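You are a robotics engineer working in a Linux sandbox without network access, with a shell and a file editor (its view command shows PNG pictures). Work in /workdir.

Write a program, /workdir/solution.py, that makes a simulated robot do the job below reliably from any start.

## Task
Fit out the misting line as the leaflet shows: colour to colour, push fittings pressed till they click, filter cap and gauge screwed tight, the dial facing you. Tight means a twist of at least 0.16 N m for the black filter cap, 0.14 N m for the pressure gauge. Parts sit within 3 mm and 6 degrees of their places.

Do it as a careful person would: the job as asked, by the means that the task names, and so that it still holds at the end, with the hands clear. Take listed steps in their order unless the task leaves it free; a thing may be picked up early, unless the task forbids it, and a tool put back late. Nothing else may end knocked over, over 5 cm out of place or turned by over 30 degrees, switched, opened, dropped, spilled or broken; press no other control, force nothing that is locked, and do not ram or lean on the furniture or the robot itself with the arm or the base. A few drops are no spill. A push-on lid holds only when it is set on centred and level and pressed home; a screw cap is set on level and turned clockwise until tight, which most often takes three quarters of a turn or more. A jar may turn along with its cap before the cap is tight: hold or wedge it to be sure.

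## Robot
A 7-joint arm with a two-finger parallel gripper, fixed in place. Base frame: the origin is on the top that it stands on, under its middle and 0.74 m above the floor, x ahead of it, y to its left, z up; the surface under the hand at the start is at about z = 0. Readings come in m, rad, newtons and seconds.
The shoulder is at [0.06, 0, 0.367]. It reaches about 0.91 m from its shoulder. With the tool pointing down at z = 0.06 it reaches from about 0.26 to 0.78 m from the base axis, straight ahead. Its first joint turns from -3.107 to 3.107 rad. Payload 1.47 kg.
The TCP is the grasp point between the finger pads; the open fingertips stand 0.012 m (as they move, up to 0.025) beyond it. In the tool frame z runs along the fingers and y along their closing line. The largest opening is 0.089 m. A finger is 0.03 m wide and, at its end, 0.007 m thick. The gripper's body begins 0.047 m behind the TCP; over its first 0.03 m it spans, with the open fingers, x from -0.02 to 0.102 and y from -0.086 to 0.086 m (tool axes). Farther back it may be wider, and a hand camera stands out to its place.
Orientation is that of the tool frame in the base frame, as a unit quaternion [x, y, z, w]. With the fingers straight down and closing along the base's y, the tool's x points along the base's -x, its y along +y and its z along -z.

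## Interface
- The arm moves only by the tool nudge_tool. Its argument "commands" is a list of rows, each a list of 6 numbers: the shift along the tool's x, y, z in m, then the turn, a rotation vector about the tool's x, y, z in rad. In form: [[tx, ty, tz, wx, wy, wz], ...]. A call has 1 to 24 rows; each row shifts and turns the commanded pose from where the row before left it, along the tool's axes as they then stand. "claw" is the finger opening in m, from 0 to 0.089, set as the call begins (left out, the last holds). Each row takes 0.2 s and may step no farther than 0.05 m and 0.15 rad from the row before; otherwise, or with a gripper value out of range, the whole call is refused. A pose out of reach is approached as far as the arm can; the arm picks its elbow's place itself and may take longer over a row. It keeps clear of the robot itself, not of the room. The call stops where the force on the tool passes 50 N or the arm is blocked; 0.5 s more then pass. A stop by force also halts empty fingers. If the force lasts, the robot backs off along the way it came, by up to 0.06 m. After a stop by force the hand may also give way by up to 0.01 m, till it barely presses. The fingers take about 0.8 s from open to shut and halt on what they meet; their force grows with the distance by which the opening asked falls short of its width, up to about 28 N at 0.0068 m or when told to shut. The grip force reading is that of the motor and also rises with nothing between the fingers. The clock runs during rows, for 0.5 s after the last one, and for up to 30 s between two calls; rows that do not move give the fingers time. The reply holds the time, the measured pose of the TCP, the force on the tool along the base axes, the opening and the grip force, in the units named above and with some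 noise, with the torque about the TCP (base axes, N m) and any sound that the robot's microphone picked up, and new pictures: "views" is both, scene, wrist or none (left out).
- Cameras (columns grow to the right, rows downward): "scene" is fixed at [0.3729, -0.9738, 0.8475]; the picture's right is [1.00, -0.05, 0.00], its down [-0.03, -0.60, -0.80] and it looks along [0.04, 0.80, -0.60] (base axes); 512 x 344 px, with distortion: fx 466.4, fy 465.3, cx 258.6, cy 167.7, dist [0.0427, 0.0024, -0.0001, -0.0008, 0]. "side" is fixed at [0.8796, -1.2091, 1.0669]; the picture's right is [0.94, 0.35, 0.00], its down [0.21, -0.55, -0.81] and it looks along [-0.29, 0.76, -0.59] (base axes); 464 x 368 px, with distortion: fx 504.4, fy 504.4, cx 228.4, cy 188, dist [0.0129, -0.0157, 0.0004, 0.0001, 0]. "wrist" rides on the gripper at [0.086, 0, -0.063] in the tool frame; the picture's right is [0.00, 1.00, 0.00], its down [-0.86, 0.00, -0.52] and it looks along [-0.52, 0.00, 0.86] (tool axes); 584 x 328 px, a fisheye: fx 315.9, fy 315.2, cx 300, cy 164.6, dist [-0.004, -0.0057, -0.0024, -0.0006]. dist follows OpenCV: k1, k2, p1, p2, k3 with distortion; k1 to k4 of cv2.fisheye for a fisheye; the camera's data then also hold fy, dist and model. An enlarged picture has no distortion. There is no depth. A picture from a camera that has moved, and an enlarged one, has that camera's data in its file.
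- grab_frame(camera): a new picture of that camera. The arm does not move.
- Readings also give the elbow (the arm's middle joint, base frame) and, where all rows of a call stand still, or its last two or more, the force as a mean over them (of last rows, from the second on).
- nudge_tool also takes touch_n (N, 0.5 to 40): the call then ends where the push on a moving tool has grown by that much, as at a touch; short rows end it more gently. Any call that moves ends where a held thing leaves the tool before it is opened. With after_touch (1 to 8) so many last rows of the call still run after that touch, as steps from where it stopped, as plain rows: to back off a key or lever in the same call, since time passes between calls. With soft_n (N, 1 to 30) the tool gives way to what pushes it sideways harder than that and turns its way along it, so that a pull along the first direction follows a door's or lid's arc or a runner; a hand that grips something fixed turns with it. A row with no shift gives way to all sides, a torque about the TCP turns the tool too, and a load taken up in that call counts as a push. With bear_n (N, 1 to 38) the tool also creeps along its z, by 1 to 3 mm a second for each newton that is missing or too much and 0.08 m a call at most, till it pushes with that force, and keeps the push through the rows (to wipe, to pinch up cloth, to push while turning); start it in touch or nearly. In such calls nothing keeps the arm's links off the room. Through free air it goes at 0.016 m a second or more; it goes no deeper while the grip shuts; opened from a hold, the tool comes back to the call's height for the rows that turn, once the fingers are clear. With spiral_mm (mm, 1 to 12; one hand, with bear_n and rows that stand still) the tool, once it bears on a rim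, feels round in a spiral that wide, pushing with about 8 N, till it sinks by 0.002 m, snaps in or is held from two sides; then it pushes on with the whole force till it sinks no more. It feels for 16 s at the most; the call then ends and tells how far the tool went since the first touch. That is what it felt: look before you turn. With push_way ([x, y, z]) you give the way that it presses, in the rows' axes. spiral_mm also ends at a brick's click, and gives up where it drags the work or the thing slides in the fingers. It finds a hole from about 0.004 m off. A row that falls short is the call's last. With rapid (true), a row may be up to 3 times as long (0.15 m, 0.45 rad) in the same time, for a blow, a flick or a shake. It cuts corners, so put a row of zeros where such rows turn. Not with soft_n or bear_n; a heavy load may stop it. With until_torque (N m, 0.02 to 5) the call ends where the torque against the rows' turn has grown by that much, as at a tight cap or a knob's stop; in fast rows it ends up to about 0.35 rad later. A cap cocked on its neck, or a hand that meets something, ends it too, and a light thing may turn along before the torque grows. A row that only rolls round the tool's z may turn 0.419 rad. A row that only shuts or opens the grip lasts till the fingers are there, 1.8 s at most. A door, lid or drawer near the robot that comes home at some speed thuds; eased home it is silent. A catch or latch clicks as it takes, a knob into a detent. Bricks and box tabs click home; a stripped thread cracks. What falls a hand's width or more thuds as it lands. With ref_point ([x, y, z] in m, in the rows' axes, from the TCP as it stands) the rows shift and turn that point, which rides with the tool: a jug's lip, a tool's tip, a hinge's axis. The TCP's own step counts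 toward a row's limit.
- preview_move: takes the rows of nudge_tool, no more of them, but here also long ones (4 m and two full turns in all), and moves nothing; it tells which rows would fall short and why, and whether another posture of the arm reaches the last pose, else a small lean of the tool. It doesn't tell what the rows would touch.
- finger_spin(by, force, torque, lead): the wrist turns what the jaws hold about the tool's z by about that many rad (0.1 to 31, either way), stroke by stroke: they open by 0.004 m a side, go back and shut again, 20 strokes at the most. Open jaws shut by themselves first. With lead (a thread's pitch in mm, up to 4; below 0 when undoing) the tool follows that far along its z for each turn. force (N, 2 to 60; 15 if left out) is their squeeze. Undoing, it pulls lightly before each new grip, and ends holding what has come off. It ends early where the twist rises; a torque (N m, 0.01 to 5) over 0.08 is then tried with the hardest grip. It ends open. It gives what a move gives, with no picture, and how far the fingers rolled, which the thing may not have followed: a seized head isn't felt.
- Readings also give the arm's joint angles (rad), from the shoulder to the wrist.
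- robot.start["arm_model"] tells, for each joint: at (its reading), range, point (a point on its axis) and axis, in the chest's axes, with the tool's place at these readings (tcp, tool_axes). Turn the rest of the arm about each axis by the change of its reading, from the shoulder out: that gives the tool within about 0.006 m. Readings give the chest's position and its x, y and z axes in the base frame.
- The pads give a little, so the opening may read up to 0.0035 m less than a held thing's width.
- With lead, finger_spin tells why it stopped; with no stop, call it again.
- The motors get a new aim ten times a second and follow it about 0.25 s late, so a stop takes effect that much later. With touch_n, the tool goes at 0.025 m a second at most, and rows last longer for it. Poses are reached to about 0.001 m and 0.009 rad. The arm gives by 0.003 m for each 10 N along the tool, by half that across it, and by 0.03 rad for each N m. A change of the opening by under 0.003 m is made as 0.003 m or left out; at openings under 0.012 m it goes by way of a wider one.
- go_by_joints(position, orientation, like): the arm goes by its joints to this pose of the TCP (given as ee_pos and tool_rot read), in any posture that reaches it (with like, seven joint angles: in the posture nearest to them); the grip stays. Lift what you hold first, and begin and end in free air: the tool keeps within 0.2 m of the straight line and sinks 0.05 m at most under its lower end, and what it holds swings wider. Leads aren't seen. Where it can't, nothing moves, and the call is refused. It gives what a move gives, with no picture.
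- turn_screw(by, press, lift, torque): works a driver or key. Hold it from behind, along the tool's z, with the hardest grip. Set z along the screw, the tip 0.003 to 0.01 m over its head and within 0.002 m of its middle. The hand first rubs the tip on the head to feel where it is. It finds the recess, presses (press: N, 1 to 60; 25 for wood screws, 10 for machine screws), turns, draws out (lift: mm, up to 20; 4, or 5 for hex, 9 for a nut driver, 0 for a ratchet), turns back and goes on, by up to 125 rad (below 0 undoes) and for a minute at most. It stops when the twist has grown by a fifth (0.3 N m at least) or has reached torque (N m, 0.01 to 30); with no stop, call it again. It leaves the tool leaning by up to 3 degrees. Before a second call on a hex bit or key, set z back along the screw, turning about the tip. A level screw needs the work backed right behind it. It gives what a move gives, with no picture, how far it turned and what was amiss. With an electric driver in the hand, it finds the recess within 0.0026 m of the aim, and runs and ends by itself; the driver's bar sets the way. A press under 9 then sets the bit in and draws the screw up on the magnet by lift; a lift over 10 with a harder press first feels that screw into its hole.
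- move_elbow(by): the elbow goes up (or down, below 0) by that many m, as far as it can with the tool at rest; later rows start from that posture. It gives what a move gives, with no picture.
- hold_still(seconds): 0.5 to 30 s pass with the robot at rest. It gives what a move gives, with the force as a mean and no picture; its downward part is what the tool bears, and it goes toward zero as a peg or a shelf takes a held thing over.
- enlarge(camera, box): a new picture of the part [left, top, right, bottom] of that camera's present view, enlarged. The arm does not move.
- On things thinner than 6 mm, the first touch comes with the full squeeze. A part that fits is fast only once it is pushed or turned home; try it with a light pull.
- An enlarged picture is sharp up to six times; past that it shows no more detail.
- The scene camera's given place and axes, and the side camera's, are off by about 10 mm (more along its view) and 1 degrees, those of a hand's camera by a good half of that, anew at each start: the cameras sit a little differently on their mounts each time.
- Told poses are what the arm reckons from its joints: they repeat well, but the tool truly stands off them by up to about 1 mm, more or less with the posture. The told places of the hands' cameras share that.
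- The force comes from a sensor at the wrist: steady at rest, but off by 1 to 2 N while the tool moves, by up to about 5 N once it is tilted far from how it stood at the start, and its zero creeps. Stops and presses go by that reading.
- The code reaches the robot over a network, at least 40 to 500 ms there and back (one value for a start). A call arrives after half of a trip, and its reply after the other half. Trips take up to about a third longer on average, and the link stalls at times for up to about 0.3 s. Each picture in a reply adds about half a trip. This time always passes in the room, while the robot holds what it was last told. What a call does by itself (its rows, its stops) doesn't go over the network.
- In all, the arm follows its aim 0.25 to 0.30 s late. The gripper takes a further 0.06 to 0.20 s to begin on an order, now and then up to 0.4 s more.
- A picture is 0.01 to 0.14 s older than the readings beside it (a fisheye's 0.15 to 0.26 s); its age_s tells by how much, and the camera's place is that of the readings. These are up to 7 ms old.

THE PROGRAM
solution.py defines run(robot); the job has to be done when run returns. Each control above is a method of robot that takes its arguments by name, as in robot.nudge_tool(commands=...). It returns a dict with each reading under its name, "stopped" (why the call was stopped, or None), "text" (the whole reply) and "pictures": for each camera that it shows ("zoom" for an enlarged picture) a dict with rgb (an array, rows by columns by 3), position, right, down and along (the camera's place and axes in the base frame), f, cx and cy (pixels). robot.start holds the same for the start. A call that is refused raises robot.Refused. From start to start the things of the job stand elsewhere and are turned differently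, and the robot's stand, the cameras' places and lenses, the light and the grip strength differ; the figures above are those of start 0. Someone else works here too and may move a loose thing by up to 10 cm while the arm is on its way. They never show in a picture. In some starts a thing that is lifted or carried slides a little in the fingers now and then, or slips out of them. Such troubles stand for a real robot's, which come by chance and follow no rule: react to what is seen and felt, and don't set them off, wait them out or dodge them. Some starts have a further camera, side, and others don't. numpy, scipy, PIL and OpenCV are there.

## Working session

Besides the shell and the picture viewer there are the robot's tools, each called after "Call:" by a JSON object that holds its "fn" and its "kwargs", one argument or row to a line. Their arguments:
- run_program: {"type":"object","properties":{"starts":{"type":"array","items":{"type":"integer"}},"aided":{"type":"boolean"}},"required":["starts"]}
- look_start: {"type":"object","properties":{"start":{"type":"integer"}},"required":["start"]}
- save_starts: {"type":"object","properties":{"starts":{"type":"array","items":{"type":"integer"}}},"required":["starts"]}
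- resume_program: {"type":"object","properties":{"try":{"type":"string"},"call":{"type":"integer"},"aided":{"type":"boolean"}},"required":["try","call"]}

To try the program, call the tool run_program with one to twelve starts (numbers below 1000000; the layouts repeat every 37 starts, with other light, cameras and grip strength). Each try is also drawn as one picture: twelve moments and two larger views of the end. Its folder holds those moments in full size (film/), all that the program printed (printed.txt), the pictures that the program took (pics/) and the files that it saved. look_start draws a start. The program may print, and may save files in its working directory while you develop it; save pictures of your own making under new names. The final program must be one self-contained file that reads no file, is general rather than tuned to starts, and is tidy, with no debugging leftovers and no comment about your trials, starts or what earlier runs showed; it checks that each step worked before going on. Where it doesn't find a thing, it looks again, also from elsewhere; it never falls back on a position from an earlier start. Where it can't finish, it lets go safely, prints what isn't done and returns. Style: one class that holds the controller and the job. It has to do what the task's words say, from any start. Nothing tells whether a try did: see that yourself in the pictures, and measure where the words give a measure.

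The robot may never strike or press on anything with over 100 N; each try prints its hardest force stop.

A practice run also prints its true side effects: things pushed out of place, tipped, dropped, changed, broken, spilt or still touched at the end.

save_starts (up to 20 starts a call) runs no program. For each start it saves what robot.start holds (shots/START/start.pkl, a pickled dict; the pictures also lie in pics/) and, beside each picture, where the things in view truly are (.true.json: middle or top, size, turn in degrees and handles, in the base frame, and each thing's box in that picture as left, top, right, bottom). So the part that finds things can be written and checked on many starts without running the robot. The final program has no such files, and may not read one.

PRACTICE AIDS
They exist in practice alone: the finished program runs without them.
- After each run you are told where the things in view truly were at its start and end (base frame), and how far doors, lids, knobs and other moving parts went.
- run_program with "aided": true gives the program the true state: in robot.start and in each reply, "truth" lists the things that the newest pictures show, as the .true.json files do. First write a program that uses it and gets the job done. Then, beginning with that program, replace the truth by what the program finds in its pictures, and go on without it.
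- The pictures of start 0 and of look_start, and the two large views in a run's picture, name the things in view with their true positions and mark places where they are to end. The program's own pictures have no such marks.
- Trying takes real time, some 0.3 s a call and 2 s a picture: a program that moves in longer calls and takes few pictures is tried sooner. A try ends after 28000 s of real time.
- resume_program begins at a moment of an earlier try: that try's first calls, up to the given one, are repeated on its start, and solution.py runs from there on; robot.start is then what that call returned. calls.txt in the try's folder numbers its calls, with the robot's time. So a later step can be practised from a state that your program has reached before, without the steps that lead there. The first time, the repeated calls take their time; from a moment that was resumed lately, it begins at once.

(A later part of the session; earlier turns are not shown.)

```bash
cd /workdir && cat src/b_solids.py src/e_robot.py
```

```text
# ---------------------------------------------------------------- solids

CELL = 0.2 * MM


def lathe(profile, frame=np.eye(4), step=2.0):
    """A turned solid. Rows: height and radius in mm, paint of the band that follows."""
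    section = np.array([row[:2] for row in profile], float) * MM
    low, high, radius = section[:, 0].min(), section[:, 0].max(), section[:, 1].max()
    corner = np.array([low, -radius]) - 6 * MM
    size = np.ceil((np.array([high, radius]) + 6 * MM - corner) / CELL).astype(int)
    inside = np.zeros(size, np.uint8)
    for side in (1, -1):
        polygon = ((section * [1, side] - corner) / CELL)[:, ::-1]
        cv2.fillPoly(inside, [np.round(polygon * 16).astype(np.int32)], 1, shift=4)
    field = cv2.distanceTransform(1 - inside, cv2.DIST_L2, 5) - cv2.distanceTransform(inside, cv2.DIST_L2, 5)

    def circle(height, r, pitch):
        angles = spaced(0, 2 * np.pi, min(0.5, pitch * MM / max(r, 1e-4)))
        out = np.c_[np.cos(angles), np.sin(angles), 0 * angles]
        return out * r + height * UP, out

    edges, skin = [], []
    for i, (height, r) in enumerate(section):
        if r > 0:
            points, out = circle(height, r, step)
            edges.append(np.c_[points, np.cross(UP, out)])
        if i + 1 < len(section):
            run = section[i + 1] - section[i]
            along = unit(run)
            for t in spaced(0, 1, 1.3 * step * MM / np.linalg.norm(run)):
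                points, out = circle(*(section[i] + t * run), 1.3 * step)
                paint = np.full(len(points), PAINTS.index(profile[i][2]))
                skin.append(np.c_[points, out * along[0] - UP * along[1], paint])
    return bounded(SimpleNamespace(frame=frame, section=section, corner=corner, field=field * CELL, step=step * MM,
                                   middle=(low + high) / 2 * UP, half=np.array([radius, radius, (high - low) / 2]),
                                   edges=np.vstack(edges), skin=np.vstack(skin)))


def block(low, high, paint="any", frame=np.eye(4), step=10.0):
    """A box between two corners given in mm."""
    low, high = np.minimum(low, high) * MM, np.maximum(low, high) * MM
    edges, skin = [], []
    for axis in range(3):
        others = [(axis + 1) % 3, (axis + 2) % 3]
        for a, b in itertools.product(*[(low[k], high[k]) for k in others]):
            edges += [np.r_[np.roll([t, a, b], axis), np.eye(3)[axis]] for t in spaced(low[axis], high[axis], step * MM)]
        grid = list(itertools.product(*[spaced(low[k], high[k], step * MM) for k in others]))
        for level, sign in ((low[axis], -1), (high[axis], 1)):
            skin += [np.r_[np.roll([level, a, b], axis), sign * np.eye(3)[axis], PAINTS.index(paint)] for a, b in grid]
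    return bounded(SimpleNamespace(frame=frame, section=None, middle=(low + high) / 2, half=(high - low) / 2,
                                   edges=np.array(edges), skin=np.array(skin)))


def placed(shape, frame):
    """A shape, which is a list of solids, moved to a pose."""
    return [bounded(SimpleNamespace(**{**vars(solid), "frame": frame @ solid.frame})) for solid in shape]


def bounded(solid):
    """The solid with the corners of its bounding box in the frame that it is placed in."""
    middle, extent = carry(solid.frame, solid.middle), abs(solid.frame[:3, :3]) @ solid.half
    solid.bounds = np.array([middle - extent, middle + extent])
    return solid


def distance(shape, points, reach=0.1):
    """Signed distance of points from a shape, exact enough up to reach."""
    flat = points.reshape(-1, 3)
    nearest, columns = np.full(len(flat), reach), flat.T.copy()
    bounds = np.reshape([solid.bounds for solid in shape], (-1, 2, 3)) + [[-reach], [reach]]
    for index in np.flatnonzero(((bounds[:, 0] < columns.max(1)) & (bounds[:, 1] > columns.min(1))).all(1)):
        solid, (low, high) = shape[index], bounds[index]
        near = np.flatnonzero((columns[2] < high[2]) & (columns[0] > low[0]) & (columns[0] < high[0])
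                              & (columns[1] > low[1]) & (columns[1] < high[1]) & (columns[2] > low[2]))
        if not len(near):
            continue
        local = (flat[near] - solid.frame[:3, 3]) @ solid.frame[:3, :3]
        over = abs(local - solid.middle) - solid.half
        if solid.section is None:
            gap = np.linalg.norm(np.maximum(over, 0), axis=1) + np.minimum(over.max(1), 0)
        else:
            radial = np.hypot(local[:, 0], local[:, 1])
            cell = np.round((np.c_[local[:, 2], radial] - solid.corner) / CELL).astype(int)
            cell = np.clip(cell, 0, np.array(solid.field.shape) - 1)
            hull = np.hypot(np.maximum(radial - solid.half[0], 0), np.maximum(over[:, 2], 0))
            gap = solid.field[cell[:, 0], cell[:, 1]]
            gap = np.where(hull > 0, np.maximum(gap, hull), gap)
        nearest[near] = np.minimum(nearest[near], gap)
    return nearest.reshape(points.shape[:-1])


# A line of sight is probed finely where it leaves a thing, and again where it passes the hand.
SIGHT_STEPS = np.cumsum(np.minimum(0.7 * 1.15 ** np.arange(36), 9)) * MM
HAND_STEPS = np.arange(50, 135, 7) * MM


def in_sight(points, eye, screens):
    """Which points can be seen from eye past the screening solids."""
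    if not len(points):
        return np.zeros(0, bool)
    rays = eye - points
    length = np.linalg.norm(rays, axis=1)[:, None]
    steps = np.minimum(SIGHT_STEPS, length - 0.03) / length
    if length.min() > SIGHT_STEPS[-1]:
        steps = np.c_[steps, 1 - HAND_STEPS / length]
    return distance(screens, points[:, None] + rays[:, None] * steps[..., None], MM).min(1) > -0.35 * MM


def outline(shape, eye, screens=()):
    """Points and tangents of the shape's edges and limbs that can be seen from eye."""
    rows = []
    for solid in shape:
        found = [solid.edges]
        if solid.section is not None:
            local = carry(inverse(solid.frame), eye)
            for (z0, r0), (z1, r1) in zip(solid.section, solid.section[1:]):
                if z1 - z0 < 1.5 * MM:
                    continue
                cosine = (r0 + (r1 - r0) / (z1 - z0) * (local[2] - z0)) / max(np.hypot(*local[:2]), 1e-9)
                for side in (1, -1) if abs(cosine) < 1 else ():
                    out = heading(bearing(local) + side * np.arccos(cosine))
                    first, last = out * r0 + z0 * UP, out * r1 + z1 * UP
                    t = spaced(0, 1, 0.7 * solid.step / (z1 - z0))[:, None]
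                    found.append(np.c_[first + t * (last - first), np.tile(unit(last - first), (len(t), 1))])
        found = np.vstack(found)
        rows.append(np.c_[carry(solid.frame, found[:, :3]), found[:, 3:] @ solid.frame[:3, :3].T])
    rows = np.vstack(rows)
    rows = rows[in_sight(rows[:, :3], eye, list(shape) + list(screens))]
    return rows[:, :3], rows[:, 3:]


def surface(shape, eye, screens=(), most=400):
    """Points, paints and apparent areas of the shape's faces that can be seen from eye."""
    rows = np.vstack([np.c_[carry(s.frame, s.skin[:, :3]), s.skin[:, 3:6] @ s.frame[:3, :3].T, s.skin[:, 6]]
                      for s in shape])
    facing = (unit(eye - rows[:, :3]) * rows[:, 3:6]).sum(1)
    keep = np.flatnonzero((facing > 0.15) & (rows[:, 6] != PAINTS.index("any")))
    keep = keep[np.unique(np.linspace(0, len(keep) - 1, most).astype(int))] if len(keep) else keep
    keep = keep[in_sight(rows[keep, :3], eye, list(shape) + list(screens))]
    return rows[keep, :3], rows[keep, 6].astype(int), facing[keep]


def hull_points(shape):
    return np.vstack([carry(s.frame, np.vstack([s.skin[:, :3], s.edges[:, :3]])) for s in shape])


# ---------------------------------------------------------------- the robot

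FULL_OPENING = 0.089
JOINT_POINTS = np.array([[60, 0, 367], [60, 0, 367], [60, 0, 660], [112.5, 0, 660], [35, 0, 1002.5], [35, 0, 1002.5],
                         [-41, 0, 1099.5], [-41, 0, 1249.3]]) * MM
JOINT_RANGES = np.array([[-3.05, 3.05], [-2.02, 2.05], [-3.05, 3.05], [-0.05, 3.15], [-3.05, 3.05], [-1.65, 3.1],
                         [-3.05, 3.05]])
# Balls round the links of the upright arm: the joint that carries it, middle and radius in mm.
ARM_BALLS = np.array([
    (1, 60, 0, 367, 68), (1, 60, 80, 367, 60), (1, 60, 70, 450, 62), (1, 60, 0, 510, 56), (2, 70, 0, 590, 56),
    (2, 112, 0, 660, 60), (3, 112, -70, 660, 55), (3, 55, -60, 710, 55), (3, 35, -5, 780, 52), (4, 35, 0, 840, 48),
    (4, 35, -25, 895, 48), (4, 35, -45, 950, 46), (4, 35, -60, 1002, 46), (5, 35, 25, 1002, 52), (5, -41, 0, 970, 46),
    (5, -5, 0, 1005, 48), (5, -41, 0, 1040, 44), (6, -41, 0, 1085, 44)])
HAND_BALLS = np.array([(0, 0, -110, 52), (0, 0, -55, 52), (0, 0, 0, 35), (92, 0, -76, 24)])
STAND = [block((-125, -125, 0), (145, 215, 100)), lathe([(100, 0, "any"), (100, 66, "any"), (430, 66, "any"),
                                                         (430, 0, "any")], shift(0.06, 0, 0), 20)]
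POST = [block((-125, 145, 100), (-65, 205, 1000), step=100)]
MOUNT = pose(np.c_[[0, 1, 0], [-0.8556, 0, -0.5177], [-0.5177, 0, 0.8556]], (0.0855, 0, -0.063))


def knuckle_swing(opening):
    return np.arcsin((35.465 - (88.9 - opening / MM) / 2) / 55)


def finger_tip(opening):
    """How far the fingertips stand beyond the TCP."""
    return (55 * np.cos(knuckle_swing(opening)) - 30) * MM


@lru_cache(None)
def hand_shape(opening_mm):
    """The hand in the tool frame; the finger ends come first."""
    half, tip = opening_mm / 2, finger_tip(opening_mm * MM) / MM
    swing = knuckle_swing(opening_mm * MM)
    shape = [block((-15.5, s * half, tip - 21), (15.5, s * (half + 7), tip), step=4) for s in (1, -1)]
    for s in (1, -1):
        knuckle = shift(0, s * 0.035, -0.091) @ turn(-s * swing * EAST)
        shape += [block((-15.5, s * half, tip - 40), (15.5, s * (half + 14), tip - 21), step=6),
                  block((-16, s * half, tip - 55), (16, s * (half + 22), tip - 39), step=7),
                  block((-16, s * (half + 5), tip - 69), (16, s * (half + 33), tip - 52), step=8),
                  block((-7, s * -6, 0), (7, s * 24, 48), frame=knuckle)]
    return shape + [
        block((-24, -53, -80), (24, 53, -47)), block((-32, -53, -115), (32, 53, -80), step=14),
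        block((-39, -50, -150), (39, 50, -115), step=14), block((-61, -22, -130), (-36, 22, -73), step=14),
        block((-14, -14, -30), (14, 14, 0), frame=MOUNT), block((-7, 0, -28), (7, 85, -12), frame=MOUNT)]


@lru_cache(None)
def hand_points(opening_mm):
    """Points on the hand, and the margin that each keeps for the coarseness of the model."""
    ends, rest = hull_points(hand_shape(opening_mm)[:2]), hull_points(hand_shape(opening_mm)[2:])
    return np.vstack([ends, rest]), np.r_[np.zeros(len(ends)), 4 * MM * ramp(rest[:, 2], 0, -0.06)]


def hand_gaps(frames, opening, obstacles, reach=0.015):
    """How far the hand, at each of frames, keeps off the obstacles."""
    points, margins = hand_points(round(opening / MM))
    return (distance(obstacles, carry_each(frames, points), reach + 4 * MM) - margins).min(1)


def link_frames(joints):
    """For rows of joint angles: the turn and the joint point of every link, then those of the tool."""
    rot, point = np.tile(np.eye(3), (len(joints), 1, 1)), np.tile(JOINT_POINTS[0], (len(joints), 1))
    rots, points = [], []
    for j, angle in enumerate(joints.T[..., None]):
        a, b = ((0, 1), (2, 0))[j % 2]
        cos, sin, first, second, rot = np.cos(angle), np.sin(angle), rot[..., a], rot[..., b], rot.copy()
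        rot[..., a], rot[..., b] = cos * first + sin * second, cos * second - sin * first
        rots.append(rot)
        points.append(point)
        point = point + rot @ (JOINT_POINTS[j + 1] - JOINT_POINTS[j])
    return np.stack(rots + [rot * [-1, -1, 1]], 1), np.stack(points + [point], 1)


def tool_frames(joints):
    rots, points = link_frames(np.atleast_2d(joints))
    frames = np.tile(np.eye(4), (len(rots), 1, 1))
    frames[:, :3, :3], frames[:, :3, 3] = rots[:, -1], points[:, -1]
    return frames


def jacobians(rots, points):
    axes = np.stack([rots[:, j, :, 2 - j % 2] for j in range(7)], 1)
    return np.concatenate([np.cross(axes, points[:, -1:] - points[:, :-1]), axes], 2).transpose(0, 2, 1)


def arm_balls(rots, points):
    link = ARM_BALLS[:, 0]
    return points[:, link] + np.einsum("nbij,bj->nbi", rots[:, link], ARM_BALLS[:, 1:4] * MM - JOINT_POINTS[link])


def solve_joints(frames, joints, rounds=30, relax=1.0):
    """Joint angles that bring the tool to frames, starting from joints, and what each misses by."""
    joints, scale = np.array(joints, float), np.repeat([1, 0.3], 3)
    for left in range(rounds, -1, -1):
        rots, points = link_frames(joints)
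        spin = Rotation.from_matrix(frames[:, :3, :3] @ rots[:, -1].transpose(0, 2, 1)).as_rotvec()
        error = np.c_[frames[:, :3, 3] - points[:, -1], spin] * scale
        if not left:
            return joints, np.linalg.norm(error, axis=1)
        jacobian = jacobians(rots, points) * scale[:, None]
        drift = np.clip(joints, *(JOINT_RANGES.T + [[0.4], [-0.4]])) - joints
        drift[:, 2] -= 0.1 * joints[:, 2]
        drift *= 0.5 * relax * (left > 6)
        push = np.linalg.solve(jacobian @ jacobian.transpose(0, 2, 1) + 1e-4 * np.eye(6),
                               error[..., None] - jacobian @ drift[..., None])
        step = drift + (jacobian.transpose(0, 2, 1) @ push)[..., 0]
        joints += step / np.maximum(1, 2 * abs(step).max(1, keepdims=True))
        if relax:
            joints[:, ::2] = wrap(joints[:, ::2])
        joints[:, 1::2] = np.clip(joints[:, 1::2], *JOINT_RANGES[1::2].T)


def moved_joints(joints, frames):
    """Joint angles at frames that lie near the tool's pose at joints, without a change of posture."""
    return solve_joints(frames, np.broadcast_to(joints, (len(frames), 7)), 12, 0)


def arm_gaps(joints, obstacles):
    """How far the arm's links keep off the obstacles, the bench, the robot's stand and the robot itself."""
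    rots, points = link_frames(joints)
    balls, radii = arm_balls(rots, points), ARM_BALLS[:, 4] * MM
    hand = HAND_BALLS[:, :3] * MM @ rots[:, -1].transpose(0, 2, 1) + points[:, -1:]
    room = np.minimum(distance(obstacles + STAND, balls[:, 8:], 0.12), balls[:, 8:, 2]) - radii[8:]
    post = distance(POST, balls, 0.12) - radii - 0.015
    wrist = np.linalg.norm(balls[:, 11:, None] - balls[:, None, :5], axis=3) - radii[11:, None] - radii[:5]
    folded = np.linalg.norm(hand[:, :, None] - balls[:, None, :12], axis=3) - HAND_BALLS[:, 3:] * MM - radii[:12]
    return np.min([gaps.reshape(len(joints), -1).min(1) for gaps in (room, post, wrist, folded)], axis=0)


def joint_margins(joints):
    """How far the joints are from their limits; the elbow may come a little nearer than the others."""
    return np.minimum(joints - JOINT_RANGES[:, 0], JOINT_RANGES[:, 1] - joints) + [0, 0, 0, 0.04, 0, 0, 0]


def strain(joints, obstacles):
    """The cost of postures: near joint limits, stretched out, twisted or close to something."""
    margins, gaps = joint_margins(joints), arm_gaps(joints, obstacles)
    cost = (ramp(margins, 0.5, 0.1).sum(1) + 1.5 * ramp(gaps, 0.05, 0.01) + ramp(joints[:, 3], 0.8, 0.3)
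            + ramp(joints[:, 1], -0.7, -1.3) + 0.15 * abs(joints[:, 2]) + 0.1 * abs(joints[:, 4]))
    return np.where((margins.min(1) > 0.12) & (gaps > 0.01) & (joints[:, 3] > 0.3), cost, np.inf)


def postures(frames, obstacles, now, hover=0.0):
    """The best joint angles for each of frames and their cost, infinite if none allow the tool to rise by hover."""
    seeds = np.array([(-0.7 * swing, 0.2, swing, 1.9, roll, 1, 0)
                      for swing in (-0.8, 0, 0.8) for roll in (-1.5, 0, 1.5, 3)])
    wrists = carry_each(frames, -0.25 * UP[None])[:, 0]
    seeds = seeds + np.arctan2(wrists[:, 1], wrists[:, 0] - JOINT_POINTS[0, 0])[:, None, None] * np.eye(7)[0]
    seeds = np.concatenate([seeds, np.broadcast_to(now, (len(frames), 1, 7))], 1)
    targets = np.repeat(frames, seeds.shape[1], 0)
    joints, miss = solve_joints(targets, seeds.reshape(-1, 7))
    cost = np.where(miss < 1e-3, strain(joints, obstacles) + 0.04 * abs(joints - now).sum(1), np.inf)
    usable = np.flatnonzero(np.isfinite(cost))
    if hover and len(usable):
        above, miss = solve_joints(shift(0, 0, hover) @ targets[usable], joints[usable], 6, 0)
        cost[usable[(miss > 1e-3) | np.isinf(strain(above, obstacles))]] = np.inf
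    best = cost.reshape(len(frames), -1).argmin(1) + np.arange(len(frames)) * seeds.shape[1]
    return joints[best], cost[best]
```

```bash
cd /workdir && cat src/d_vision.py
```

```text
# ---------------------------------------------------------------- pictures

WOOD = np.array([1.0, 0.82, 0.65])


def told_frame(picture):
    rot = Rotation.from_matrix(np.c_[picture["right"], picture["down"], picture["along"]]).as_matrix()
    return pose(rot, picture["position"])


def make_view(picture, correction=np.eye(4), balance=1):
    """A picture with its corrected camera pose; balance is the gain that makes the bench look like WOOD."""
    told = told_frame(picture)
    return SimpleNamespace(told=told, frame=told @ correction, rgb=np.asarray(picture["rgb"], np.float32),
                           focal=np.array([picture["f"], picture.get("fy", picture["f"])]),
                           centre=np.array([picture["cx"], picture["cy"]]), balance=balance, cache={},
                           fisheye=picture["dist"] if picture.get("model") == "fisheye" else None)


def project(view, points):
    local = (points - view.frame[:3, 3]) @ view.frame[:3, :3]
    if view.fisheye is None:
        flat = local[..., :2] / np.maximum(local[..., 2:], 1e-3)
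    else:
        angle = np.arctan2(np.hypot(local[..., :1], local[..., 1:2]), local[..., 2:])
        flat = unit(local[..., :2]) * angle * np.polyval([*view.fisheye[::-1], 1], angle ** 2)
    return flat * view.focal + view.centre


def on_level(view, pixels, height):
    """Where the rays through pixels meet a level plane."""
    flat = (np.asarray(pixels, float) - view.centre) / view.focal
    if view.fisheye is not None:
        angle = bent = np.linalg.norm(flat, axis=-1, keepdims=True)
        for _ in range(5):
            angle = bent / np.polyval([*view.fisheye[::-1], 1], angle ** 2)
        flat = unit(flat) * np.tan(angle)
    rays = np.concatenate([flat, np.ones_like(flat[..., :1])], -1) @ view.frame[:3, :3].T
    return view.frame[:3, 3] + rays * (height - view.frame[2, 3]) / np.minimum(rays[..., 2:], -1e-3)


def framed(view, pixels, border=3):
    return ((pixels >= border) & (pixels < np.array(view.rgb.shape[1::-1]) - border)).all(-1)


def pixels_per_metre(view, point):
    return view.focal[0] / np.linalg.norm(point - view.frame[:3, 3])


def sample(image, pixels):
    pixels = pixels.astype(np.float32)
    return cv2.remap(image, pixels[..., 0], pixels[..., 1], cv2.INTER_LINEAR, borderMode=cv2.BORDER_REPLICATE)


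def blurred(view, sigma):
    sigma = 2 ** (round(2 * np.log2(max(sigma, 1))) / 2)
    if sigma not in view.cache:
        view.cache[sigma] = cv2.GaussianBlur(view.rgb, (0, 0), sigma)
    return view.cache[sigma]


def white_balance(images):
    """Gains from the bench, the commonest warm colour in the pictures."""
    rgb = np.vstack([image[::4, ::4].reshape(-1, 3) for image in images])
    warm = rgb[(rgb[:, 0] > 60) & (rgb[:, 0] < 235) & (rgb[:, 0] > 1.2 * rgb[:, 2])]
    if len(warm) < 0.1 * len(rgb):
        warm = rgb[rgb[:, 0] > 30]
    gain = WOOD / np.median(warm / warm[:, :1], axis=0)
    return (gain / gain.mean()).astype(np.float32)


def paint_maps(view):
    """For each of PAINTS, how well each pixel agrees with it, from 0 to 1."""
    if "paints" not in view.cache:
        raw = blurred(view, 1)
        kept = ramp(raw.max(2, keepdims=True), 255, 240)
        hue, sat, value = cv2.split(cv2.cvtColor(raw * (1 + kept * (view.balance - 1)), cv2.COLOR_RGB2HSV))
        sat = sat * value / (value + 6)
        bench = value[(abs(hue - 30) < 15) & (sat > 0.15) & (sat < 0.55)]
        light = value / (np.median(bench) if bench.size > 0.03 * value.size else 140)

        def hues(low, high, soft):
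            return ramp(abs((hue - (low + high) / 2 + 180) % 360 - 180), (high - low) / 2 + soft, (high - low) / 2)

        warm = hues(10, 50, 25)
        plain = warm * ramp(sat, 0.26, 0.13) + (1 - warm) * ramp(sat, 0.42, 0.28)
        maps = dict(
            any=np.ones_like(hue),
            blue=hues(200, 232, 12) * ramp(sat, 0.25, 0.42),
            yellow=hues(42, 66, 6) * np.maximum(ramp(sat, 0.35, 0.52), ramp(hue, 45, 52) * ramp(sat, 0.22, 0.35)),
            green=hues(105, 155, 20) * ramp(sat, 0.15, 0.3),
            red=hues(-15, 7, 6) * ramp(sat, 0.25, 0.42),
            orange=hues(14, 25, 5) * ramp(sat, 0.42, 0.58),
            brass=hues(33, 58, 6) * ramp(sat, 0.45, 0.62),
            black=np.maximum(plain * np.interp(light, (0.6, 0.9, 1.3, 1.7), (1, 0.55, 0.45, 0)), ramp(light, 0.25, 0.15)),
            grey=np.maximum(plain, 0.6 * ramp(sat, 0.35, 0.25)) * ramp(light, 0.15, 0.3),
            white=plain * ramp(light, 0.5, 0.9))
        view.cache["paints"] = np.stack([maps[paint] for paint in PAINTS]).astype(np.float32)
    return view.cache["paints"]


def edge_normals(view, points, tangents):
    pixels = project(view, points)
    along = unit(project(view, points + 1e-5 * tangents) - pixels)
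    return pixels, along[:, ::-1] * [1, -1]


def match_edges(view, points, tangents, reach):
    """For model edge points, the nearby picture edge: its pixel, the edge normal and a weight."""
    pixels, normals = edge_normals(view, points, tangents)
    pitch = max(0.5, reach * pixels_per_metre(view, points.mean(0)) / 10)
    offsets = np.arange(-17, 18) * pitch
    line = pixels[:, None] + normals[:, None] * offsets[:, None]
    image, sideways = blurred(view, 0.8 * pitch), 2 * max(pitch, 1) * (normals[:, ::-1] * [1, -1])[:, None]
    profile = sum(sample(image, line + k * sideways) for k in (-1, 0, 1)) / 3
    slope = np.linalg.norm(profile[:, 2:] - profile[:, :-2], axis=2) / min(pitch, 1)
    peak = (slope[:, 1:-1] > slope[:, :-2]) & (slope[:, 1:-1] >= slope[:, 2:])
    strength = slope[:, 1:-1] ** 2 / (slope[:, 1:-1] ** 2 + 12 ** 2)
    merit = peak * strength * slope[:, 1:-1] ** 0.3 * np.exp(-0.5 * (offsets[2:-2] / (7 * pitch)) ** 2)
    rows, best = np.arange(len(points)), merit.argmax(1)
    before, at, after = (slope[rows, best + k] for k in range(3))
    offset = offsets[best + 2] + pitch * np.clip(0.5 * (before - after) / np.minimum(before - 2 * at + after, -1e-6), -1, 1)
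    weight = (peak * strength)[rows, best] * framed(view, pixels)
    return pixels + normals * offset[:, None], normals, weight


def misses(view, points, matches):
    """How far model points lie off their matched edges, in metres at the thing."""
    pixels, normals, _ = matches
    return ((project(view, points) - pixels) * normals).sum(1) / pixels_per_metre(view, points.mean(0))


def robust_solve(residuals, weights, spread, offset, scale):
    """Parameters that minimise robust residuals under a Gaussian prior centred on -offset."""
    x, free = np.zeros(len(spread)), np.flatnonzero(spread)
    base = residuals(x)
    jacobian = np.stack([(residuals(1e-6 * np.eye(len(x))[k]) - base) / 1e-6 for k in free], 1)
    prior = 1 / np.asarray(spread)[free] ** 2
    for _ in range(6):
        w = weights / (1 + ((base + jacobian @ x[free]) / scale) ** 2) ** 2 / (0.5 * MM) ** 2
        x[free] = -np.linalg.solve(jacobian.T @ (jacobian * w[:, None]) + np.diag(prior),
                                   jacobian.T @ (w * base) + prior * offset[free])
    return x


def refine(shape, frame, sights, spread, axes=None, reaches=(2.2, 1.6, 1.2, 0.9, 0.6, 0.4, 0.3)):
    """Fit a shape's pose to the edges in sights, which are pairs of a view and what screens it.

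    spread is the expected error of the first guess: three shifts and three turns in the pose axes.
    Returns the pose and the share of the outline that the pictures support.
    """
    axes = shift(frame[:3, 3]) if axes is None else axes
    to_axes, total, support = inverse(axes), np.zeros(6), 0.0
    for reach in np.array(reaches) * MM:
        solids, terms = placed(shape, frame), []
        for view, screens in sights:
            points, tangents = outline(solids, view.frame[:3, 3], screens)
            keep = framed(view, project(view, points))
            if keep.sum() >= 8:
                terms.append((view, points[keep], match_edges(view, points[keep], tangents[keep], reach)))
        if not terms:
            return frame, 0.0

        def residuals(x):
            motion = axes @ screw(x) @ to_axes
            return np.concatenate([misses(view, carry(motion, points), found) for view, points, found in terms])

        weights = np.concatenate([found[2] for _, _, found in terms])
        step = robust_solve(residuals, weights, np.array(spread, float), total, reach)
        frame, total = axes @ screw(step) @ to_axes @ frame, total + step
        support = np.mean(np.minimum(2 * weights, 1) * (abs(residuals(step)) < max(0.35 * MM, reach / 2)))
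    return frame, support


def edge_maps(view, sigma):
    """For each of eight directions, how clearly each pixel lies on an edge that faces that way, from 0 to 1."""
    sigma = 2 ** (round(2 * np.log2(max(sigma, 1))) / 2)
    if ("edges", sigma) not in view.cache:
        dx, dy = (cv2.Sobel(blurred(view, sigma), -1, 1 - k, k, scale=0.3 * sigma) for k in (0, 1))
        even, odd = (dx * dx - dy * dy).sum(2), (2 * dx * dy).sum(2)
        maps = np.array([np.maximum(even * np.cos(a) + odd * np.sin(a), 0) for a in np.arange(8) * np.pi / 4], np.float32)
        view.cache["edges", sigma] = maps / (np.hypot(even, odd) + 25 ** 2)
    return view.cache["edges", sigma]


def probes_of(solids, view, screens):
    """What a picture should show of solids: pixels, map numbers and signed weights, for paints and for edges.

    share is the part of their outline that the screens leave in sight.
    """
    eye = view.frame[:3, 3]
    points, paints, areas = surface(solids, eye, screens, 260)
    rim, tangents = outline(solids, eye)
    seen = np.flatnonzero(in_sight(rim, eye, screens))
    if min(len(points), len(seen)) < 8:
        return None
    weights, share = areas / np.sqrt(np.bincount(paints, areas)[paints]), len(seen) / len(rim)
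    rim, tangents = rim[seen[::1 + len(seen) // 120]], tangents[seen[::1 + len(seen) // 120]]
    across = 1.6 * MM * unit(np.cross(tangents, rim - eye))
    halo = np.vstack([rim + across, rim - across])
    depth = np.linspace(-1, 1, 41)[:, None] * 2 * max(np.linalg.norm(s.half) for s in solids)
    halo = halo[distance(solids, halo[:, None] + unit(halo - eye)[:, None] * depth, 2 * MM).min(1) > 0.8 * MM]
    inner, outer = project(view, points), project(view, halo)
    beside = paints[np.linalg.norm(outer[:, None] - inner, axis=2).argmin(1)] if len(halo) else paints[:0]
    pixels, normals = edge_normals(view, rim, tangents)
    return SimpleNamespace(
        share=share,
        paints=(np.vstack([inner, outer]), np.r_[paints, beside],
                np.r_[weights / weights.sum(), np.full(len(halo), -0.6 / max(len(halo), 1))]),
        edges=(pixels, np.round(bearing(normals.T) * 8 / np.pi).astype(int) % 8, np.full(len(rim), 1 / len(rim))))


def probe_scores(view, maps, probes, slides=np.zeros((1, 2))):
    """How well the maps agree with the probes when these are slid by each of slides."""
    pixels, numbers, weights = probes
    at = np.round(pixels + slides[:, None]).astype(int)
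    seen = framed(view, at, 0)
    at = at * seen[..., None]
    return (maps[numbers, at[..., 1], at[..., 0]] * seen) @ weights


def slide_search(shape, frame, view, screens, radius):
    """Slide a guessed pose across the picture, by up to radius, to where paints and edges agree best."""
    probes = probes_of(placed(shape, frame), view, screens)
    if probes is None:
        return -1.0, np.zeros(2)
    scale, best, coarse = pixels_per_metre(view, frame[:3, 3]), np.zeros(2), max(radius / 14, MM)
    for span, pitch in ((radius, coarse), (coarse, 0.3 * MM)):
        steps = np.arange(-(span // pitch), span // pitch + 1) * pitch * scale
        slides = best + np.stack(np.meshgrid(steps, steps), -1).reshape(-1, 2)
        scores = (0.4 * probe_scores(view, paint_maps(view), probes.paints, slides)
                  + 0.6 * probe_scores(view, edge_maps(view, max(pitch, 0.8 * MM) / 2 * scale), probes.edges, slides))
        best = slides[np.argmax(scores - 1e-5 * np.linalg.norm(slides - best, axis=1))]
    return scores.max() * probes.share ** 0.2, best


def best_fit(shape, guesses, view, screens, radius, spread, axes=None, amend=lambda frame: frame):
    """The best of guessed poses once slid across the picture, amended and refined, with its merit from 0 to 1.

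    Without axes the shape rests on something and slides level; with them it slides across the line of sight.
    Poses that amend turns into None are left out, and those that hide much of the shape rank lower.
    """
    middle, tries = shape[-1].bounds.mean(0), []
    for guess in guesses:
        score, slide = slide_search(shape, guess, view, screens, radius)
        point = carry(guess, middle)
        if axes is None:
            move = on_level(view, project(view, point) + slide, point[2]) - point
        else:
            move = view.frame[:3, :2] @ (slide / view.focal) * ((point - view.frame[:3, 3]) @ view.frame[:3, 2])
        tries.append((score, shift(move) @ guess))
    amended = ((score, amend(guess)) for score, guess in sorted(tries, key=lambda entry: -entry[0]) if score > 0.1)
    tries = list(itertools.islice((entry for entry in amended if entry[1] is not None), 5))
    best = SimpleNamespace(merit=0.0, rank=0.0, support=0.0, frame=guesses[0])
    for guess in [guess for score, guess in tries if score > tries[0][0] - 0.15]:
        pivot = pose(np.eye(3) if axes is None else axes[:3, :3], carry(guess, middle))
        frame, support = refine(shape, guess, [(view, screens)], spread, pivot)
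        probes = probes_of(placed(shape, frame), view, screens)
        if probes:
            merit = np.sqrt(support * (0.2 + 0.8 * max(0, probe_scores(view, paint_maps(view), probes.paints)[0])))
            if merit * probes.share ** 0.2 > best.rank:
                best = SimpleNamespace(merit=merit, rank=merit * probes.share ** 0.2, support=support, frame=frame)
    return best


def dial_marks(view, frame):
    """The share of fine dark marks on the side of the gauge that is turned to the camera; its back has none."""
    side, grid = np.sign(carry(inverse(frame), view.frame[:3, 3])[0]), spaced(-14, 14, 0.3)
    points = np.stack(np.meshgrid(9 * side, grid, grid), -1)[:, 0]
    face = sample(blurred(view, 1), project(view, carry(frame, points * MM + middle_of("gauge")))).sum(2)
    dark = face < 0.65 * cv2.morphologyEx(face, cv2.MORPH_CLOSE, np.ones((11, 11))) - 10
    return dark[np.hypot(points[..., 1], points[..., 2]) < 16].mean()


def covered(view, solids):
    """The mask of the pixels that the solids cover."""
    mask = np.zeros(view.rgb.shape[:2], np.uint8)
    for solid in solids:
        points = carry(solid.frame, solid.edges[:, :3])
        points = points[(points - view.frame[:3, 3]) @ view.frame[:3, 2] > 0.01]
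        if len(points) > 2:
            cv2.fillConvexPoly(mask, cv2.convexHull(project(view, points).round().astype(np.int32)), 1)
    return cv2.dilate(mask, np.ones((3, 3), np.uint8)) > 0


def spots(view, paint, size, ignored):
    """Pixels at the middle of patches of a paint, about size across, outside the ignored pixels; best first."""
    shown = paint_maps(view)[PAINTS.index(paint)] * ~ignored
    sigma = 0.3 * size * view.focal[0] / view.frame[2, 3]
    blob = cv2.GaussianBlur(shown, (0, 0), sigma) - cv2.GaussianBlur(shown, (0, 0), 2.5 * sigma)
    window = np.ones((int(3 * sigma) | 1,) * 2, np.uint8)
    rows, columns = np.nonzero((blob == cv2.dilate(blob, window)) & (blob > 0.1))
    pixels = np.c_[columns, rows][np.argsort(-blob[rows, columns])]
    return pixels[np.linalg.norm(on_level(view, pixels, 0)[:, :2], axis=1) < 1]


def agreement(views, frames, points, paints, weights):
    """For each of frames, how well weighted points in that frame show their paints in the views."""
    world = carry_each(frames, points)
    shown, seen = 0, 0
    for view in views:
        at = project(view, world).round().astype(int)
        inside = framed(view, at, 0)
        at = at * inside[..., None]
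        inside &= ~view.hidden[at[..., 1], at[..., 0]]
        shown, seen = shown + paint_maps(view)[paints, at[..., 1], at[..., 0]] * inside, seen + inside
    return (shown / np.maximum(seen, 1)) @ weights


def find_line(views):
    """The line's rough pose, from a blue and a green spot with the rest of the line about them, or None."""
    frames = []
    for view in views:
        blue, green = (on_level(view, spots(view, c, 0.02, view.hidden)[:12], PORT_TOP * MM) for c in ("blue", "green"))
        frames += [level_pose(*b[:2], bearing(g - b) + swing) for b in blue for g in green
                   if abs(np.linalg.norm(g - b) - 2 * PORT_PITCH * MM) < 0.012 for swing in (-0.03, 0, 0.03)]
    if not frames:
        return None
    marks = [(x + dx, dy, z, paint) for x, z, paint in (
        (0, PORT_TOP, "blue"), (PORT_PITCH, PORT_TOP, "yellow"), (2 * PORT_PITCH, PORT_TOP, "green"),
        (BUNG_X, PORT_TOP, "grey"), (GAUGE_X, PORT_TOP, "brass"), (TAP_X, 58, "brass"), (BOWL_X + 15, 70, "grey"),
        (-32, 45, "grey"), (82, 45, "grey")) for dx, dy in ((8, 0), (-8, 0), (0, 8), (0, -8))]
    points, paints = np.array([m[:3] for m in marks]) * MM, np.array([PAINTS.index(m[3]) for m in marks])
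    scores = np.max([agreement([view], np.array(frames), points, paints, np.full(len(marks), 1 / len(marks)))
                     for view in views], axis=0)
    return frames[scores.argmax()] if scores.max() > 0.45 else None


def find_leaflet(views, line):
    """The pose of the leaflet behind the line, from its white margin."""
    across, up = spaced(-0.2, 0.2, 0.02), spaced(0.01, 0.14, 0.02)
    points = np.vstack([[(x, 0, inset) for x in across] + [(s * (0.21 - inset), 0, z) for z in up for s in (1, -1)]
                        for inset in (0.006, -0.006)])
    weights = np.repeat([1, -1], len(points) // 2) / len(points) * 2
    points, best = carry(SHEET, points), line @ shift(0, 0.25, 0)
    for pitch, count in ((0.008, 22), (0.002, 5)):
        steps = np.arange(-count, count + 1) * pitch
        frames = np.array([best @ level_pose(x, y, 5 * angle) for x in steps for y in steps
                           for angle in steps[count - 4:count + 5]])
        scores = agreement(views, frames, points, PAINTS.index("white"), weights)
        best = frames[scores.argmax()]
    return best


def camera_correction(sightings, line):
    """The camera's true pose in its told frame, and the line's pose, from pixels of known points of the line."""
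    def residuals(x):
        errors = []
        for view, point, pixel in sightings:
            view.frame, point = view.told @ screw(x[:6]), carry(line @ screw(x[6:]), point)
            errors.append((project(view, point) - pixel) / pixels_per_metre(view, point))
        return np.concatenate(errors)

    x, spread = np.zeros(12), np.array([6 * MM] * 3 + [0.02] * 3 + [0.02, 0.02, MM, 0, 0, 0.1])
    for scale in (8 * MM, 2 * MM, 0.6 * MM):
        x = x + robust_solve(lambda step: residuals(x + step), np.ones(2 * len(sightings)), spread, x, scale)
    return screw(x[:6]), line @ screw(x[6:])
```

```bash
cd /workdir && cat src/f_grasps.py; cat sm.py lv.py t27.py
```

```text
# ---------------------------------------------------------------- grasps

PITCHES = np.radians(np.arange(-165, 181, 15))
BENCH = [block((-2000, -2000, -100), (2000, 2000, 0), step=2000)]


def pinches(name):
    """Ways to pinch a part: closing direction, middle and half length of the line of touch, width, cost."""
    ways = []
    for low, high, radius, cost in PARTS[name].bands:
        touch = 8 * EAST if low == high else (high - low) / 2 * UP
        ways.append((NORTH, (low + high) / 2 * UP * MM, touch * MM, 2 * radius * MM, cost))
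    if name == "gauge":
        ways += [(np.array([0, np.cos(a), np.sin(a)]), middle_of(name), 8 * MM * EAST, 44 * MM, 0.5)
                 for a in (-0.8, -0.4, 0.4, 0.8)]
    if length_of(name) < 0.072:
        ways.append((UP, length_of(name) / 2 * UP, 4 * MM * EAST, length_of(name), 0.8))
    return ways


@lru_cache(None)
def grasps_of(name):
    """Tool poses in the part's frame at which the pads hold it and the hand touches it nowhere else."""
    found = []
    for way, (closing, middle, touch, width, cost) in enumerate(pinches(name)):
        tip, line = finger_tip(width), middle + np.linspace(-1, 1, 17)[:, None] * touch
        points, margins = hand_points(round(width / MM))
        for index, pitch in enumerate(PITCHES):
            base = pose(pos=middle) @ turn(pitch * closing) @ pose(np.c_[-EAST, closing, np.cross(closing, EAST)])
            for side, depth in itertools.product((0, -4, 4, -8, 8, -11, 11), (3, 4.5, 6, 8, 10, 13)):
                frame = base @ shift(side * MM, 0, depth * MM - tip)
                local = carry(inverse(frame), line)
                inside = np.minimum(15 * MM - abs(local[:, 0]), tip - local[:, 2])
                held = np.mean(inside > 1.5 * MM) * 2 * np.linalg.norm(touch)
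                if held > 5 * MM and inside.max() > 3.5 * MM and (
                        distance(SHAPES[name], carry(frame, points), 5 * MM) - margins).min() > -0.7 * MM:
                    price = cost + ramp(held, 0.013, 0.004) + 0.6 * ramp(inside.mean(), 0.008, 0.001) + 0.01 * abs(side)
                    found += [SimpleNamespace(frame=frame, width=width, opening=min(width + slack, FULL_OPENING),
                                              cost=price + extra, family=way * len(PITCHES) + index)
                              for slack, extra in ((14 * MM, 0), (7 * MM, 0.5), (4 * MM, 1.3))]
    return sorted(found, key=lambda grasp: grasp.cost)


def like(name, frame, other):
    """A part's pose, turned about the part's own axis to match another one if that makes no difference."""
    return frame if name == "gauge" else aimed(frame[:3, 2], other[:3, 0], frame[:3, 3])


def spun(frame):
    """A pose turned every way about its axis, at no cost."""
    return [(frame @ turn(roll * UP), 0) for roll in np.arange(24) * np.pi / 12]


def twins(name, frame):
    """Poses in which a resting part looks the same, each with the cost of gripping it that way."""
    axis = frame[:3, 2]
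    if name == "gauge":
        return [(frame @ turn(roll * UP), 0) for roll in (0, np.pi)]
    if abs(axis[2]) > 0.7:
        return spun(frame)
    return [(aimed(axis, UP, frame[:3, 3]) @ turn((roll + lean) * UP), 2 * abs(lean))
            for roll in (0, np.pi) for lean in (0, -0.25, 0.25, -0.5, 0.5)]


def stances(name, grasps, poses, obstacles, supports, now, hover):
    """What each grasp costs at each of a part's poses, which come with costs of their own.

    The table holds lower bounds from the arm's postures. Its function best(g) also weighs how close
    the hand comes to things, and gives the least cost of grasp g and the index of that pose.
    """
    frames = np.array([frame for frame, _ in poses]) @ np.array([grasp.frame for grasp in grasps])[:, None]
    corners = np.array([[(x, side * (grasp.width / 2 + 7 * MM), finger_tip(grasp.width))
                         for x in (-15.5 * MM, 15.5 * MM) for side in (1, -1)] for grasp in grasps])
    low = np.einsum("gpj,gcj->gpc", frames[:, :, 2, :3], corners).min(2) + frames[:, :, 2, 3]
    usable = (low > 1.3 * MM) & (frames[:, :, 2, 3] - 0.15 * frames[:, :, 2, 2] > 0.06) & (frames[:, :, 2, 2] < 0.15)
    bounds, joints = np.full(usable.shape, np.inf), np.zeros(usable.shape + (7,))
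    rows, columns = np.nonzero(usable)
    if len(rows):
        families = np.array([grasp.family for grasp in grasps])
        _, first, group = np.unique(families[rows] * len(poses) + columns, return_index=True, return_inverse=True)
        samples = frames[rows[first], columns[first]]
        angles, cost = postures(samples, obstacles, now, hover)
        cost += 0.6 * np.arccos(np.clip(-samples[:, 2, 2], -1, 1)) ** 2 + 0.3 * ramp(samples[:, 2, 0], 0, -1)
        bounds[rows, columns], joints[rows, columns] = cost[group], angles[group]
        bounds += [cost for _, cost in poses]

    @lru_cache(None)
    def best(g):
        least = (np.inf, None)
        for p in np.argsort(bounds[g]):
            if bounds[g, p] >= least[0] - 0.1:
                break
            cost = bounds[g, p] + crowding(frames[g, p], grasps[g], obstacles + STAND, supports,
                                           placed(SHAPES[name], poses[p][0]))
            least = (cost, p) if cost < least[0] else least
        return least

    return SimpleNamespace(bounds=bounds, frames=frames, joints=joints, best=best)


def crowding(frame, grasp, obstacles, supports, own):
    """The cost of how close the hand comes to obstacles as it comes down to frame and shuts.

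    The supports of the part, and its own solids, may be passed closely.
    """
    frames = np.array([shift(0, 0, height) @ frame for height in (0, 0.008, 0.02, 0.035)])
    if min(hand_gaps(frames[:1], opening, supports, 2 * MM)[0] for opening in (grasp.opening, grasp.width)) < 1.2 * MM:
        return np.inf
    gap = min(hand_gaps(frames[:1], grasp.width, obstacles)[0], hand_gaps(frames, grasp.opening, obstacles).min())
    if gap < MM or hand_gaps(frames[1:], grasp.opening, own, 2 * MM).min() < 0:
        return np.inf
    return 0.5 * ramp(gap, 0.015, 0.005) + 1.5 * ramp(gap, 0.005, 0.001)


def cheapest(grasps, *tables, patience=150):
    """The grasp that costs least over the tables, as far as patience goes after the first: its cost and index."""
    bounds = np.array([grasp.cost for grasp in grasps]) + sum(table.bounds.min(1) for table in tables)
    least = (np.inf, None)
    for g in np.argsort(bounds):
        patience -= least[1] is not None
        if bounds[g] >= least[0] - 0.1 or patience < 0:
            break
        cost = grasps[g].cost
        for table in tables:
            cost += table.best(g)[0] if cost < least[0] else 0
        least = (cost, g) if cost < least[0] else least
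    return least


def sweeps(body, obstacles):
    """Ways to slide the points of body into the open with the shut fingertips: tool poses, strokes and costs."""
    tips, middle, found = hull_points(hand_shape(0)[:2]), (body.min(0) + body.max(0)) / 2 * [1, 1, 0], []
    leans = [0 * UP] + [lean * heading(side) for lean in (0.4, 0.8) for side in spaced(0, 2 * np.pi, 1.1)]
    heights = (body[:, 2].min() + 2.5 * MM, max(body[:, 2].max() - 0.012, BOARD[0].bounds[1, 2] + 1.5 * MM))
    for angle in spaced(0, 2 * np.pi, 0.4):
        ahead = heading(angle)
        room = distance(obstacles, body + np.linspace(0.005, 0.06, 12)[:, None, None] * ahead, 0.04).min(1)
        for height, lean, quarter in itertools.product(heights, leans, range(4)) if room.min() > -1.5 * MM else ():
            frame = aimed(lean - UP, heading(angle + quarter * np.pi / 2))
            points = carry(frame, tips)
            low = points[points[:, 2] < points[:, 2].min() + 6 * MM]
            foot = np.r_[low[:, :2].mean(0), low[:, 2].min()]
            back = ((body[body[:, 2] > height] - middle) @ ahead).min() - ((low - foot) @ ahead).max() - 3 * MM
            frame = shift(middle + back * ahead + height * UP - foot) @ frame
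            moves = [0 * UP, 0.02 * UP, 0.03 * ahead, 0.06 * ahead]
            gap = hand_gaps(np.array([shift(move) @ frame for move in moves]), 0, obstacles).min()
            if gap > MM and np.ptp(low[low[:, 2] < foot[2] + 2 * MM], axis=0).max() > 0.01:
                cost = 6 * ramp(room[-1], 0.04, 0) + ramp(gap, 0.008, 0) + np.linalg.norm(lean) + 100 * height
                found.append((frame, 0.06 * ahead, cost))
    return [np.array([option[k] for option in found]) for k in range(3)]


"""summary of a run: sm.py run [starts]"""
import sys,glob,re
for p in sorted(glob.glob('/workdir/runs/%s_start*/log.txt'%sys.argv[1].zfill(3))):
    s=p.split('start')[1].split('/')[0]
    if len(sys.argv)>2 and s not in sys.argv[2:]: continue
    out=[];last=None;cur=''
    for l in open(p):
        l=l.strip()
        if l.startswith('> fit '): cur=l[6:]; ev=[]; out.append((cur,ev))
        elif not out: continue
        elif l.startswith('! '):
            m=l.split(' ',2)[2]
            if m!=last: ev.append('!'+m[:28])
            last=m; continue
        elif re.match(r'> (pick|put_down|sweep|search|loosen|found_on_base)',l): ev.append(l.split()[1][:4])
        elif 'spiral_mm' in l: ev.append('spi')
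        elif re.match('> push (19|27)',l): ev.append('p'+l[7:9])
        elif 'thud' in l: ev.append('THUD')
        elif 'crack' in l: ev.append('CRACK')
        elif l.startswith('RESULT') and 'False' in l: ev.append('FAILED')
        if l.startswith('>'): last=None
    print(s,'; '.join('%s: %s'%(c,' '.join(e)) for c,e in out if e!=['pick']))
"""compact log viewer: lv.py run start from_regex [n] [k-th hit] [after_regex] ; env T=1 keeps torques"""
import sys,re,os
L=open('/workdir/runs/%s_start%s/log.txt'%(sys.argv[1].zfill(3),sys.argv[2])).read().split('\n')
j=[i for i,l in enumerate(L) if re.search(sys.argv[6],l)][0] if len(sys.argv)>6 else 0
hits=[i for i,l in enumerate(L) if i>=j and re.search(sys.argv[3],l)]
n=int(sys.argv[4]) if len(sys.argv)>4 else 40; k=int(sys.argv[5]) if len(sys.argv)>5 else 0
i=hits[k]; rng=L[i:i+4*n] if n>0 else L[max(0,i+4*n):i+1]
out=[]
for l in rng:
    if re.match(r'(> (route|travel|scan|inspect)|<)',l) or 'grab_frame' in l or 'enlarge' in l: continue
    l=re.sub(r"'push_way': \[.*?\], ","",l); l=re.sub(r"stopped in row (\d+): (.{0,34}).*?(\{|$)",lambda m:"STOP "+('' if 'changed by' in m[2] else m[2])+m[3],l)
    if not os.environ.get('T'): l=re.sub(r"(F \[.*?\]) \[.*?\]",r"\1",l)
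    l=re.sub(r"'sum': \[(.*?)\]",lambda m:'['+','.join('%g'%round(float(x),1 if k<3 else 0) for k,x in enumerate(m[1].split(','))).replace('-0,','0,')+']',l)
    l=re.sub(r"op 0\.0(\d\d)(\d?)",r"op\1.\2",l); l=re.sub(r"(\d\.\d\d)\d+",r"\1",l)
    l=re.sub(r" t\d+ nudge"," n",l); l=re.sub(r" t\d+ go_by.*?\}"," J",l); l=l.replace("'","").replace(", ",",").replace("  "," ").replace("0,0,0,0,0,0","still").replace(",0,0,0]","]").replace(",0,0,-0]","]").replace('touch_n: ','t')
    out.append(l.strip()[:170])
print('\n'.join(out[:n] if n>0 else out[n:]))
import sys,re,glob; from ck import *; from core import *; from dev import loadcam,picmap; from mont import mont
ims=[]
for d in sys.argv[1:]:
    f=load(d+'/ck_cap.pkl'); P=picmap(d); L=open(d+'/log.txt').read().split('\n')
    i=L.index('> pick cap'); j=next(k for k in range(i,len(L)) if "'claw': 0.0," in L[k])
    fit=[l for l in L[i:j] if 'fit cap' in l][-1]; pos=np.array(re.search(r'\[(.*?)\]',fit)[1].split(),float)*MM
    t0=np.array(re.search(r'\} \[(.*?)\]',L[j])[1].split(),float)*MM
    n=int(next(re.match(r'\s+#(\d+) enl',l)[1] for l in L[j:] if 'enlarge' in l))
    c=loadcam(P[n]); v=make_view(c,f.correction); tool=v.told@inverse(f.mount); pos[2]=0; pos=pos+tool[:3,3]-t0
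    im=np.ascontiguousarray(np.clip(255*(c['rgb'][:,:,::-1]/255.)**0.5,0,255).astype(np.uint8)); im=cv2.resize(im,None,fx=1.7,fy=1.7,interpolation=cv2.INTER_CUBIC)
    for (z,r),col in zip([(0,28),(28,28),(31,28),(32,27)],[(255,0,255),(0,255,0),(0,0,255),(255,255,0)]):
        for a in np.arange(0,6.28,0.07):
            q=project(v,pos+(r*heading(a)+z*UP)*MM); cv2.circle(im,tuple((q*1.7+0.35).round().astype(int)),1,col,-1)
    ims.append(im)
mont(ims,'v/a.png',2)
```

```bash
cd /workdir && python3 lv.py 31 35 '> pick bung' 14; ls runs/031_start35/fit_*bung* | head -30
```

```text
> pick bung
#503 n {claw: 0.03,[still]} [232.1 -99.7 130. ] F [-0.54,0.31,0.2] op36.7
#504 n {[0,-0.1,-60]} [ 232.2 -100.6 189.9] F [-0.6,0.7,0.1] op36.7
#505 J [ 196.3 -144.5 419.7] F [-0.5,0.4,0.4] op36.7
#506 J [ 130.5 -158.2 186.2] F [-0.9,0.2,0.4] op36.7
#507 n {[-26.4,0.5,96]} [ 130.3 -158.5  87.1] F [-0.6,0.3,0.3] op36.7
fit bung m0.00 s0.00 [ 130.3 -145.3  0. ] [ 0.00 -0.00 1.  ]
fit bung m0.21 s0.21 [ 138. -148.9  5.2] [-0.02 -0.92 0.38]
! pick it is not where it was
! fetch it is not where it was
> search
> look_at 0.35
#510 n {[26.2,-0.4,-96.5]} [ 130.5 -158.2 186.8] F [-0.7,0.4,0.1] op36.7
#511 J [ 209. -157.4 426. ] F [-0.5,0.7,0.2] op36.7
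runs/031_start35/fit_0057_052_bung.jpg
runs/031_start35/fit_0509_106_bung.jpg
runs/031_start35/fit_0515_107_bung.jpg
runs/031_start35/fit_0518_108_bung.jpg
runs/031_start35/fit_0523_109_bung.jpg
runs/031_start35/fit_0535_110_bung.jpg
runs/031_start35/fit_0541_111_bung.jpg
runs/031_start35/fit_0545_112_bung.jpg
runs/031_start35/fit_0552_113_bung.jpg
runs/031_start35/fit_0558_114_bung.jpg
runs/031_start35/fit_0562_115_bung.jpg
runs/031_start35/fit_0569_116_bung.jpg
runs/031_start35/fit_0575_117_bung.jpg
runs/031_start35/fit_0579_118_bung.jpg
runs/031_start35/fit_0586_119_bung.jpg
runs/031_start35/fit_0592_120_bung.jpg
runs/031_start35/fit_0596_121_bung.jpg
runs/031_start35/fit_0603_122_bung.jpg
runs/031_start35/fit_0609_123_bung.jpg
runs/031_start35/fit_0613_124_bung.jpg
runs/031_start35/fit_0620_125_bung.jpg
runs/031_start35/fit_0626_126_bung.jpg
runs/031_start35/fit_0630_127_bung.jpg
runs/031_start35/fit_0637_128_bung.jpg
runs/031_start35/fit_0643_129_bung.jpg
runs/031_start35/fit_0647_130_bung.jpg
runs/031_start35/fit_0654_131_bung.jpg
runs/031_start35/fit_0660_132_bung.jpg
runs/031_start35/fit_0664_133_bung.jpg
runs/031_start35/fit_0671_134_bung.jpg
```

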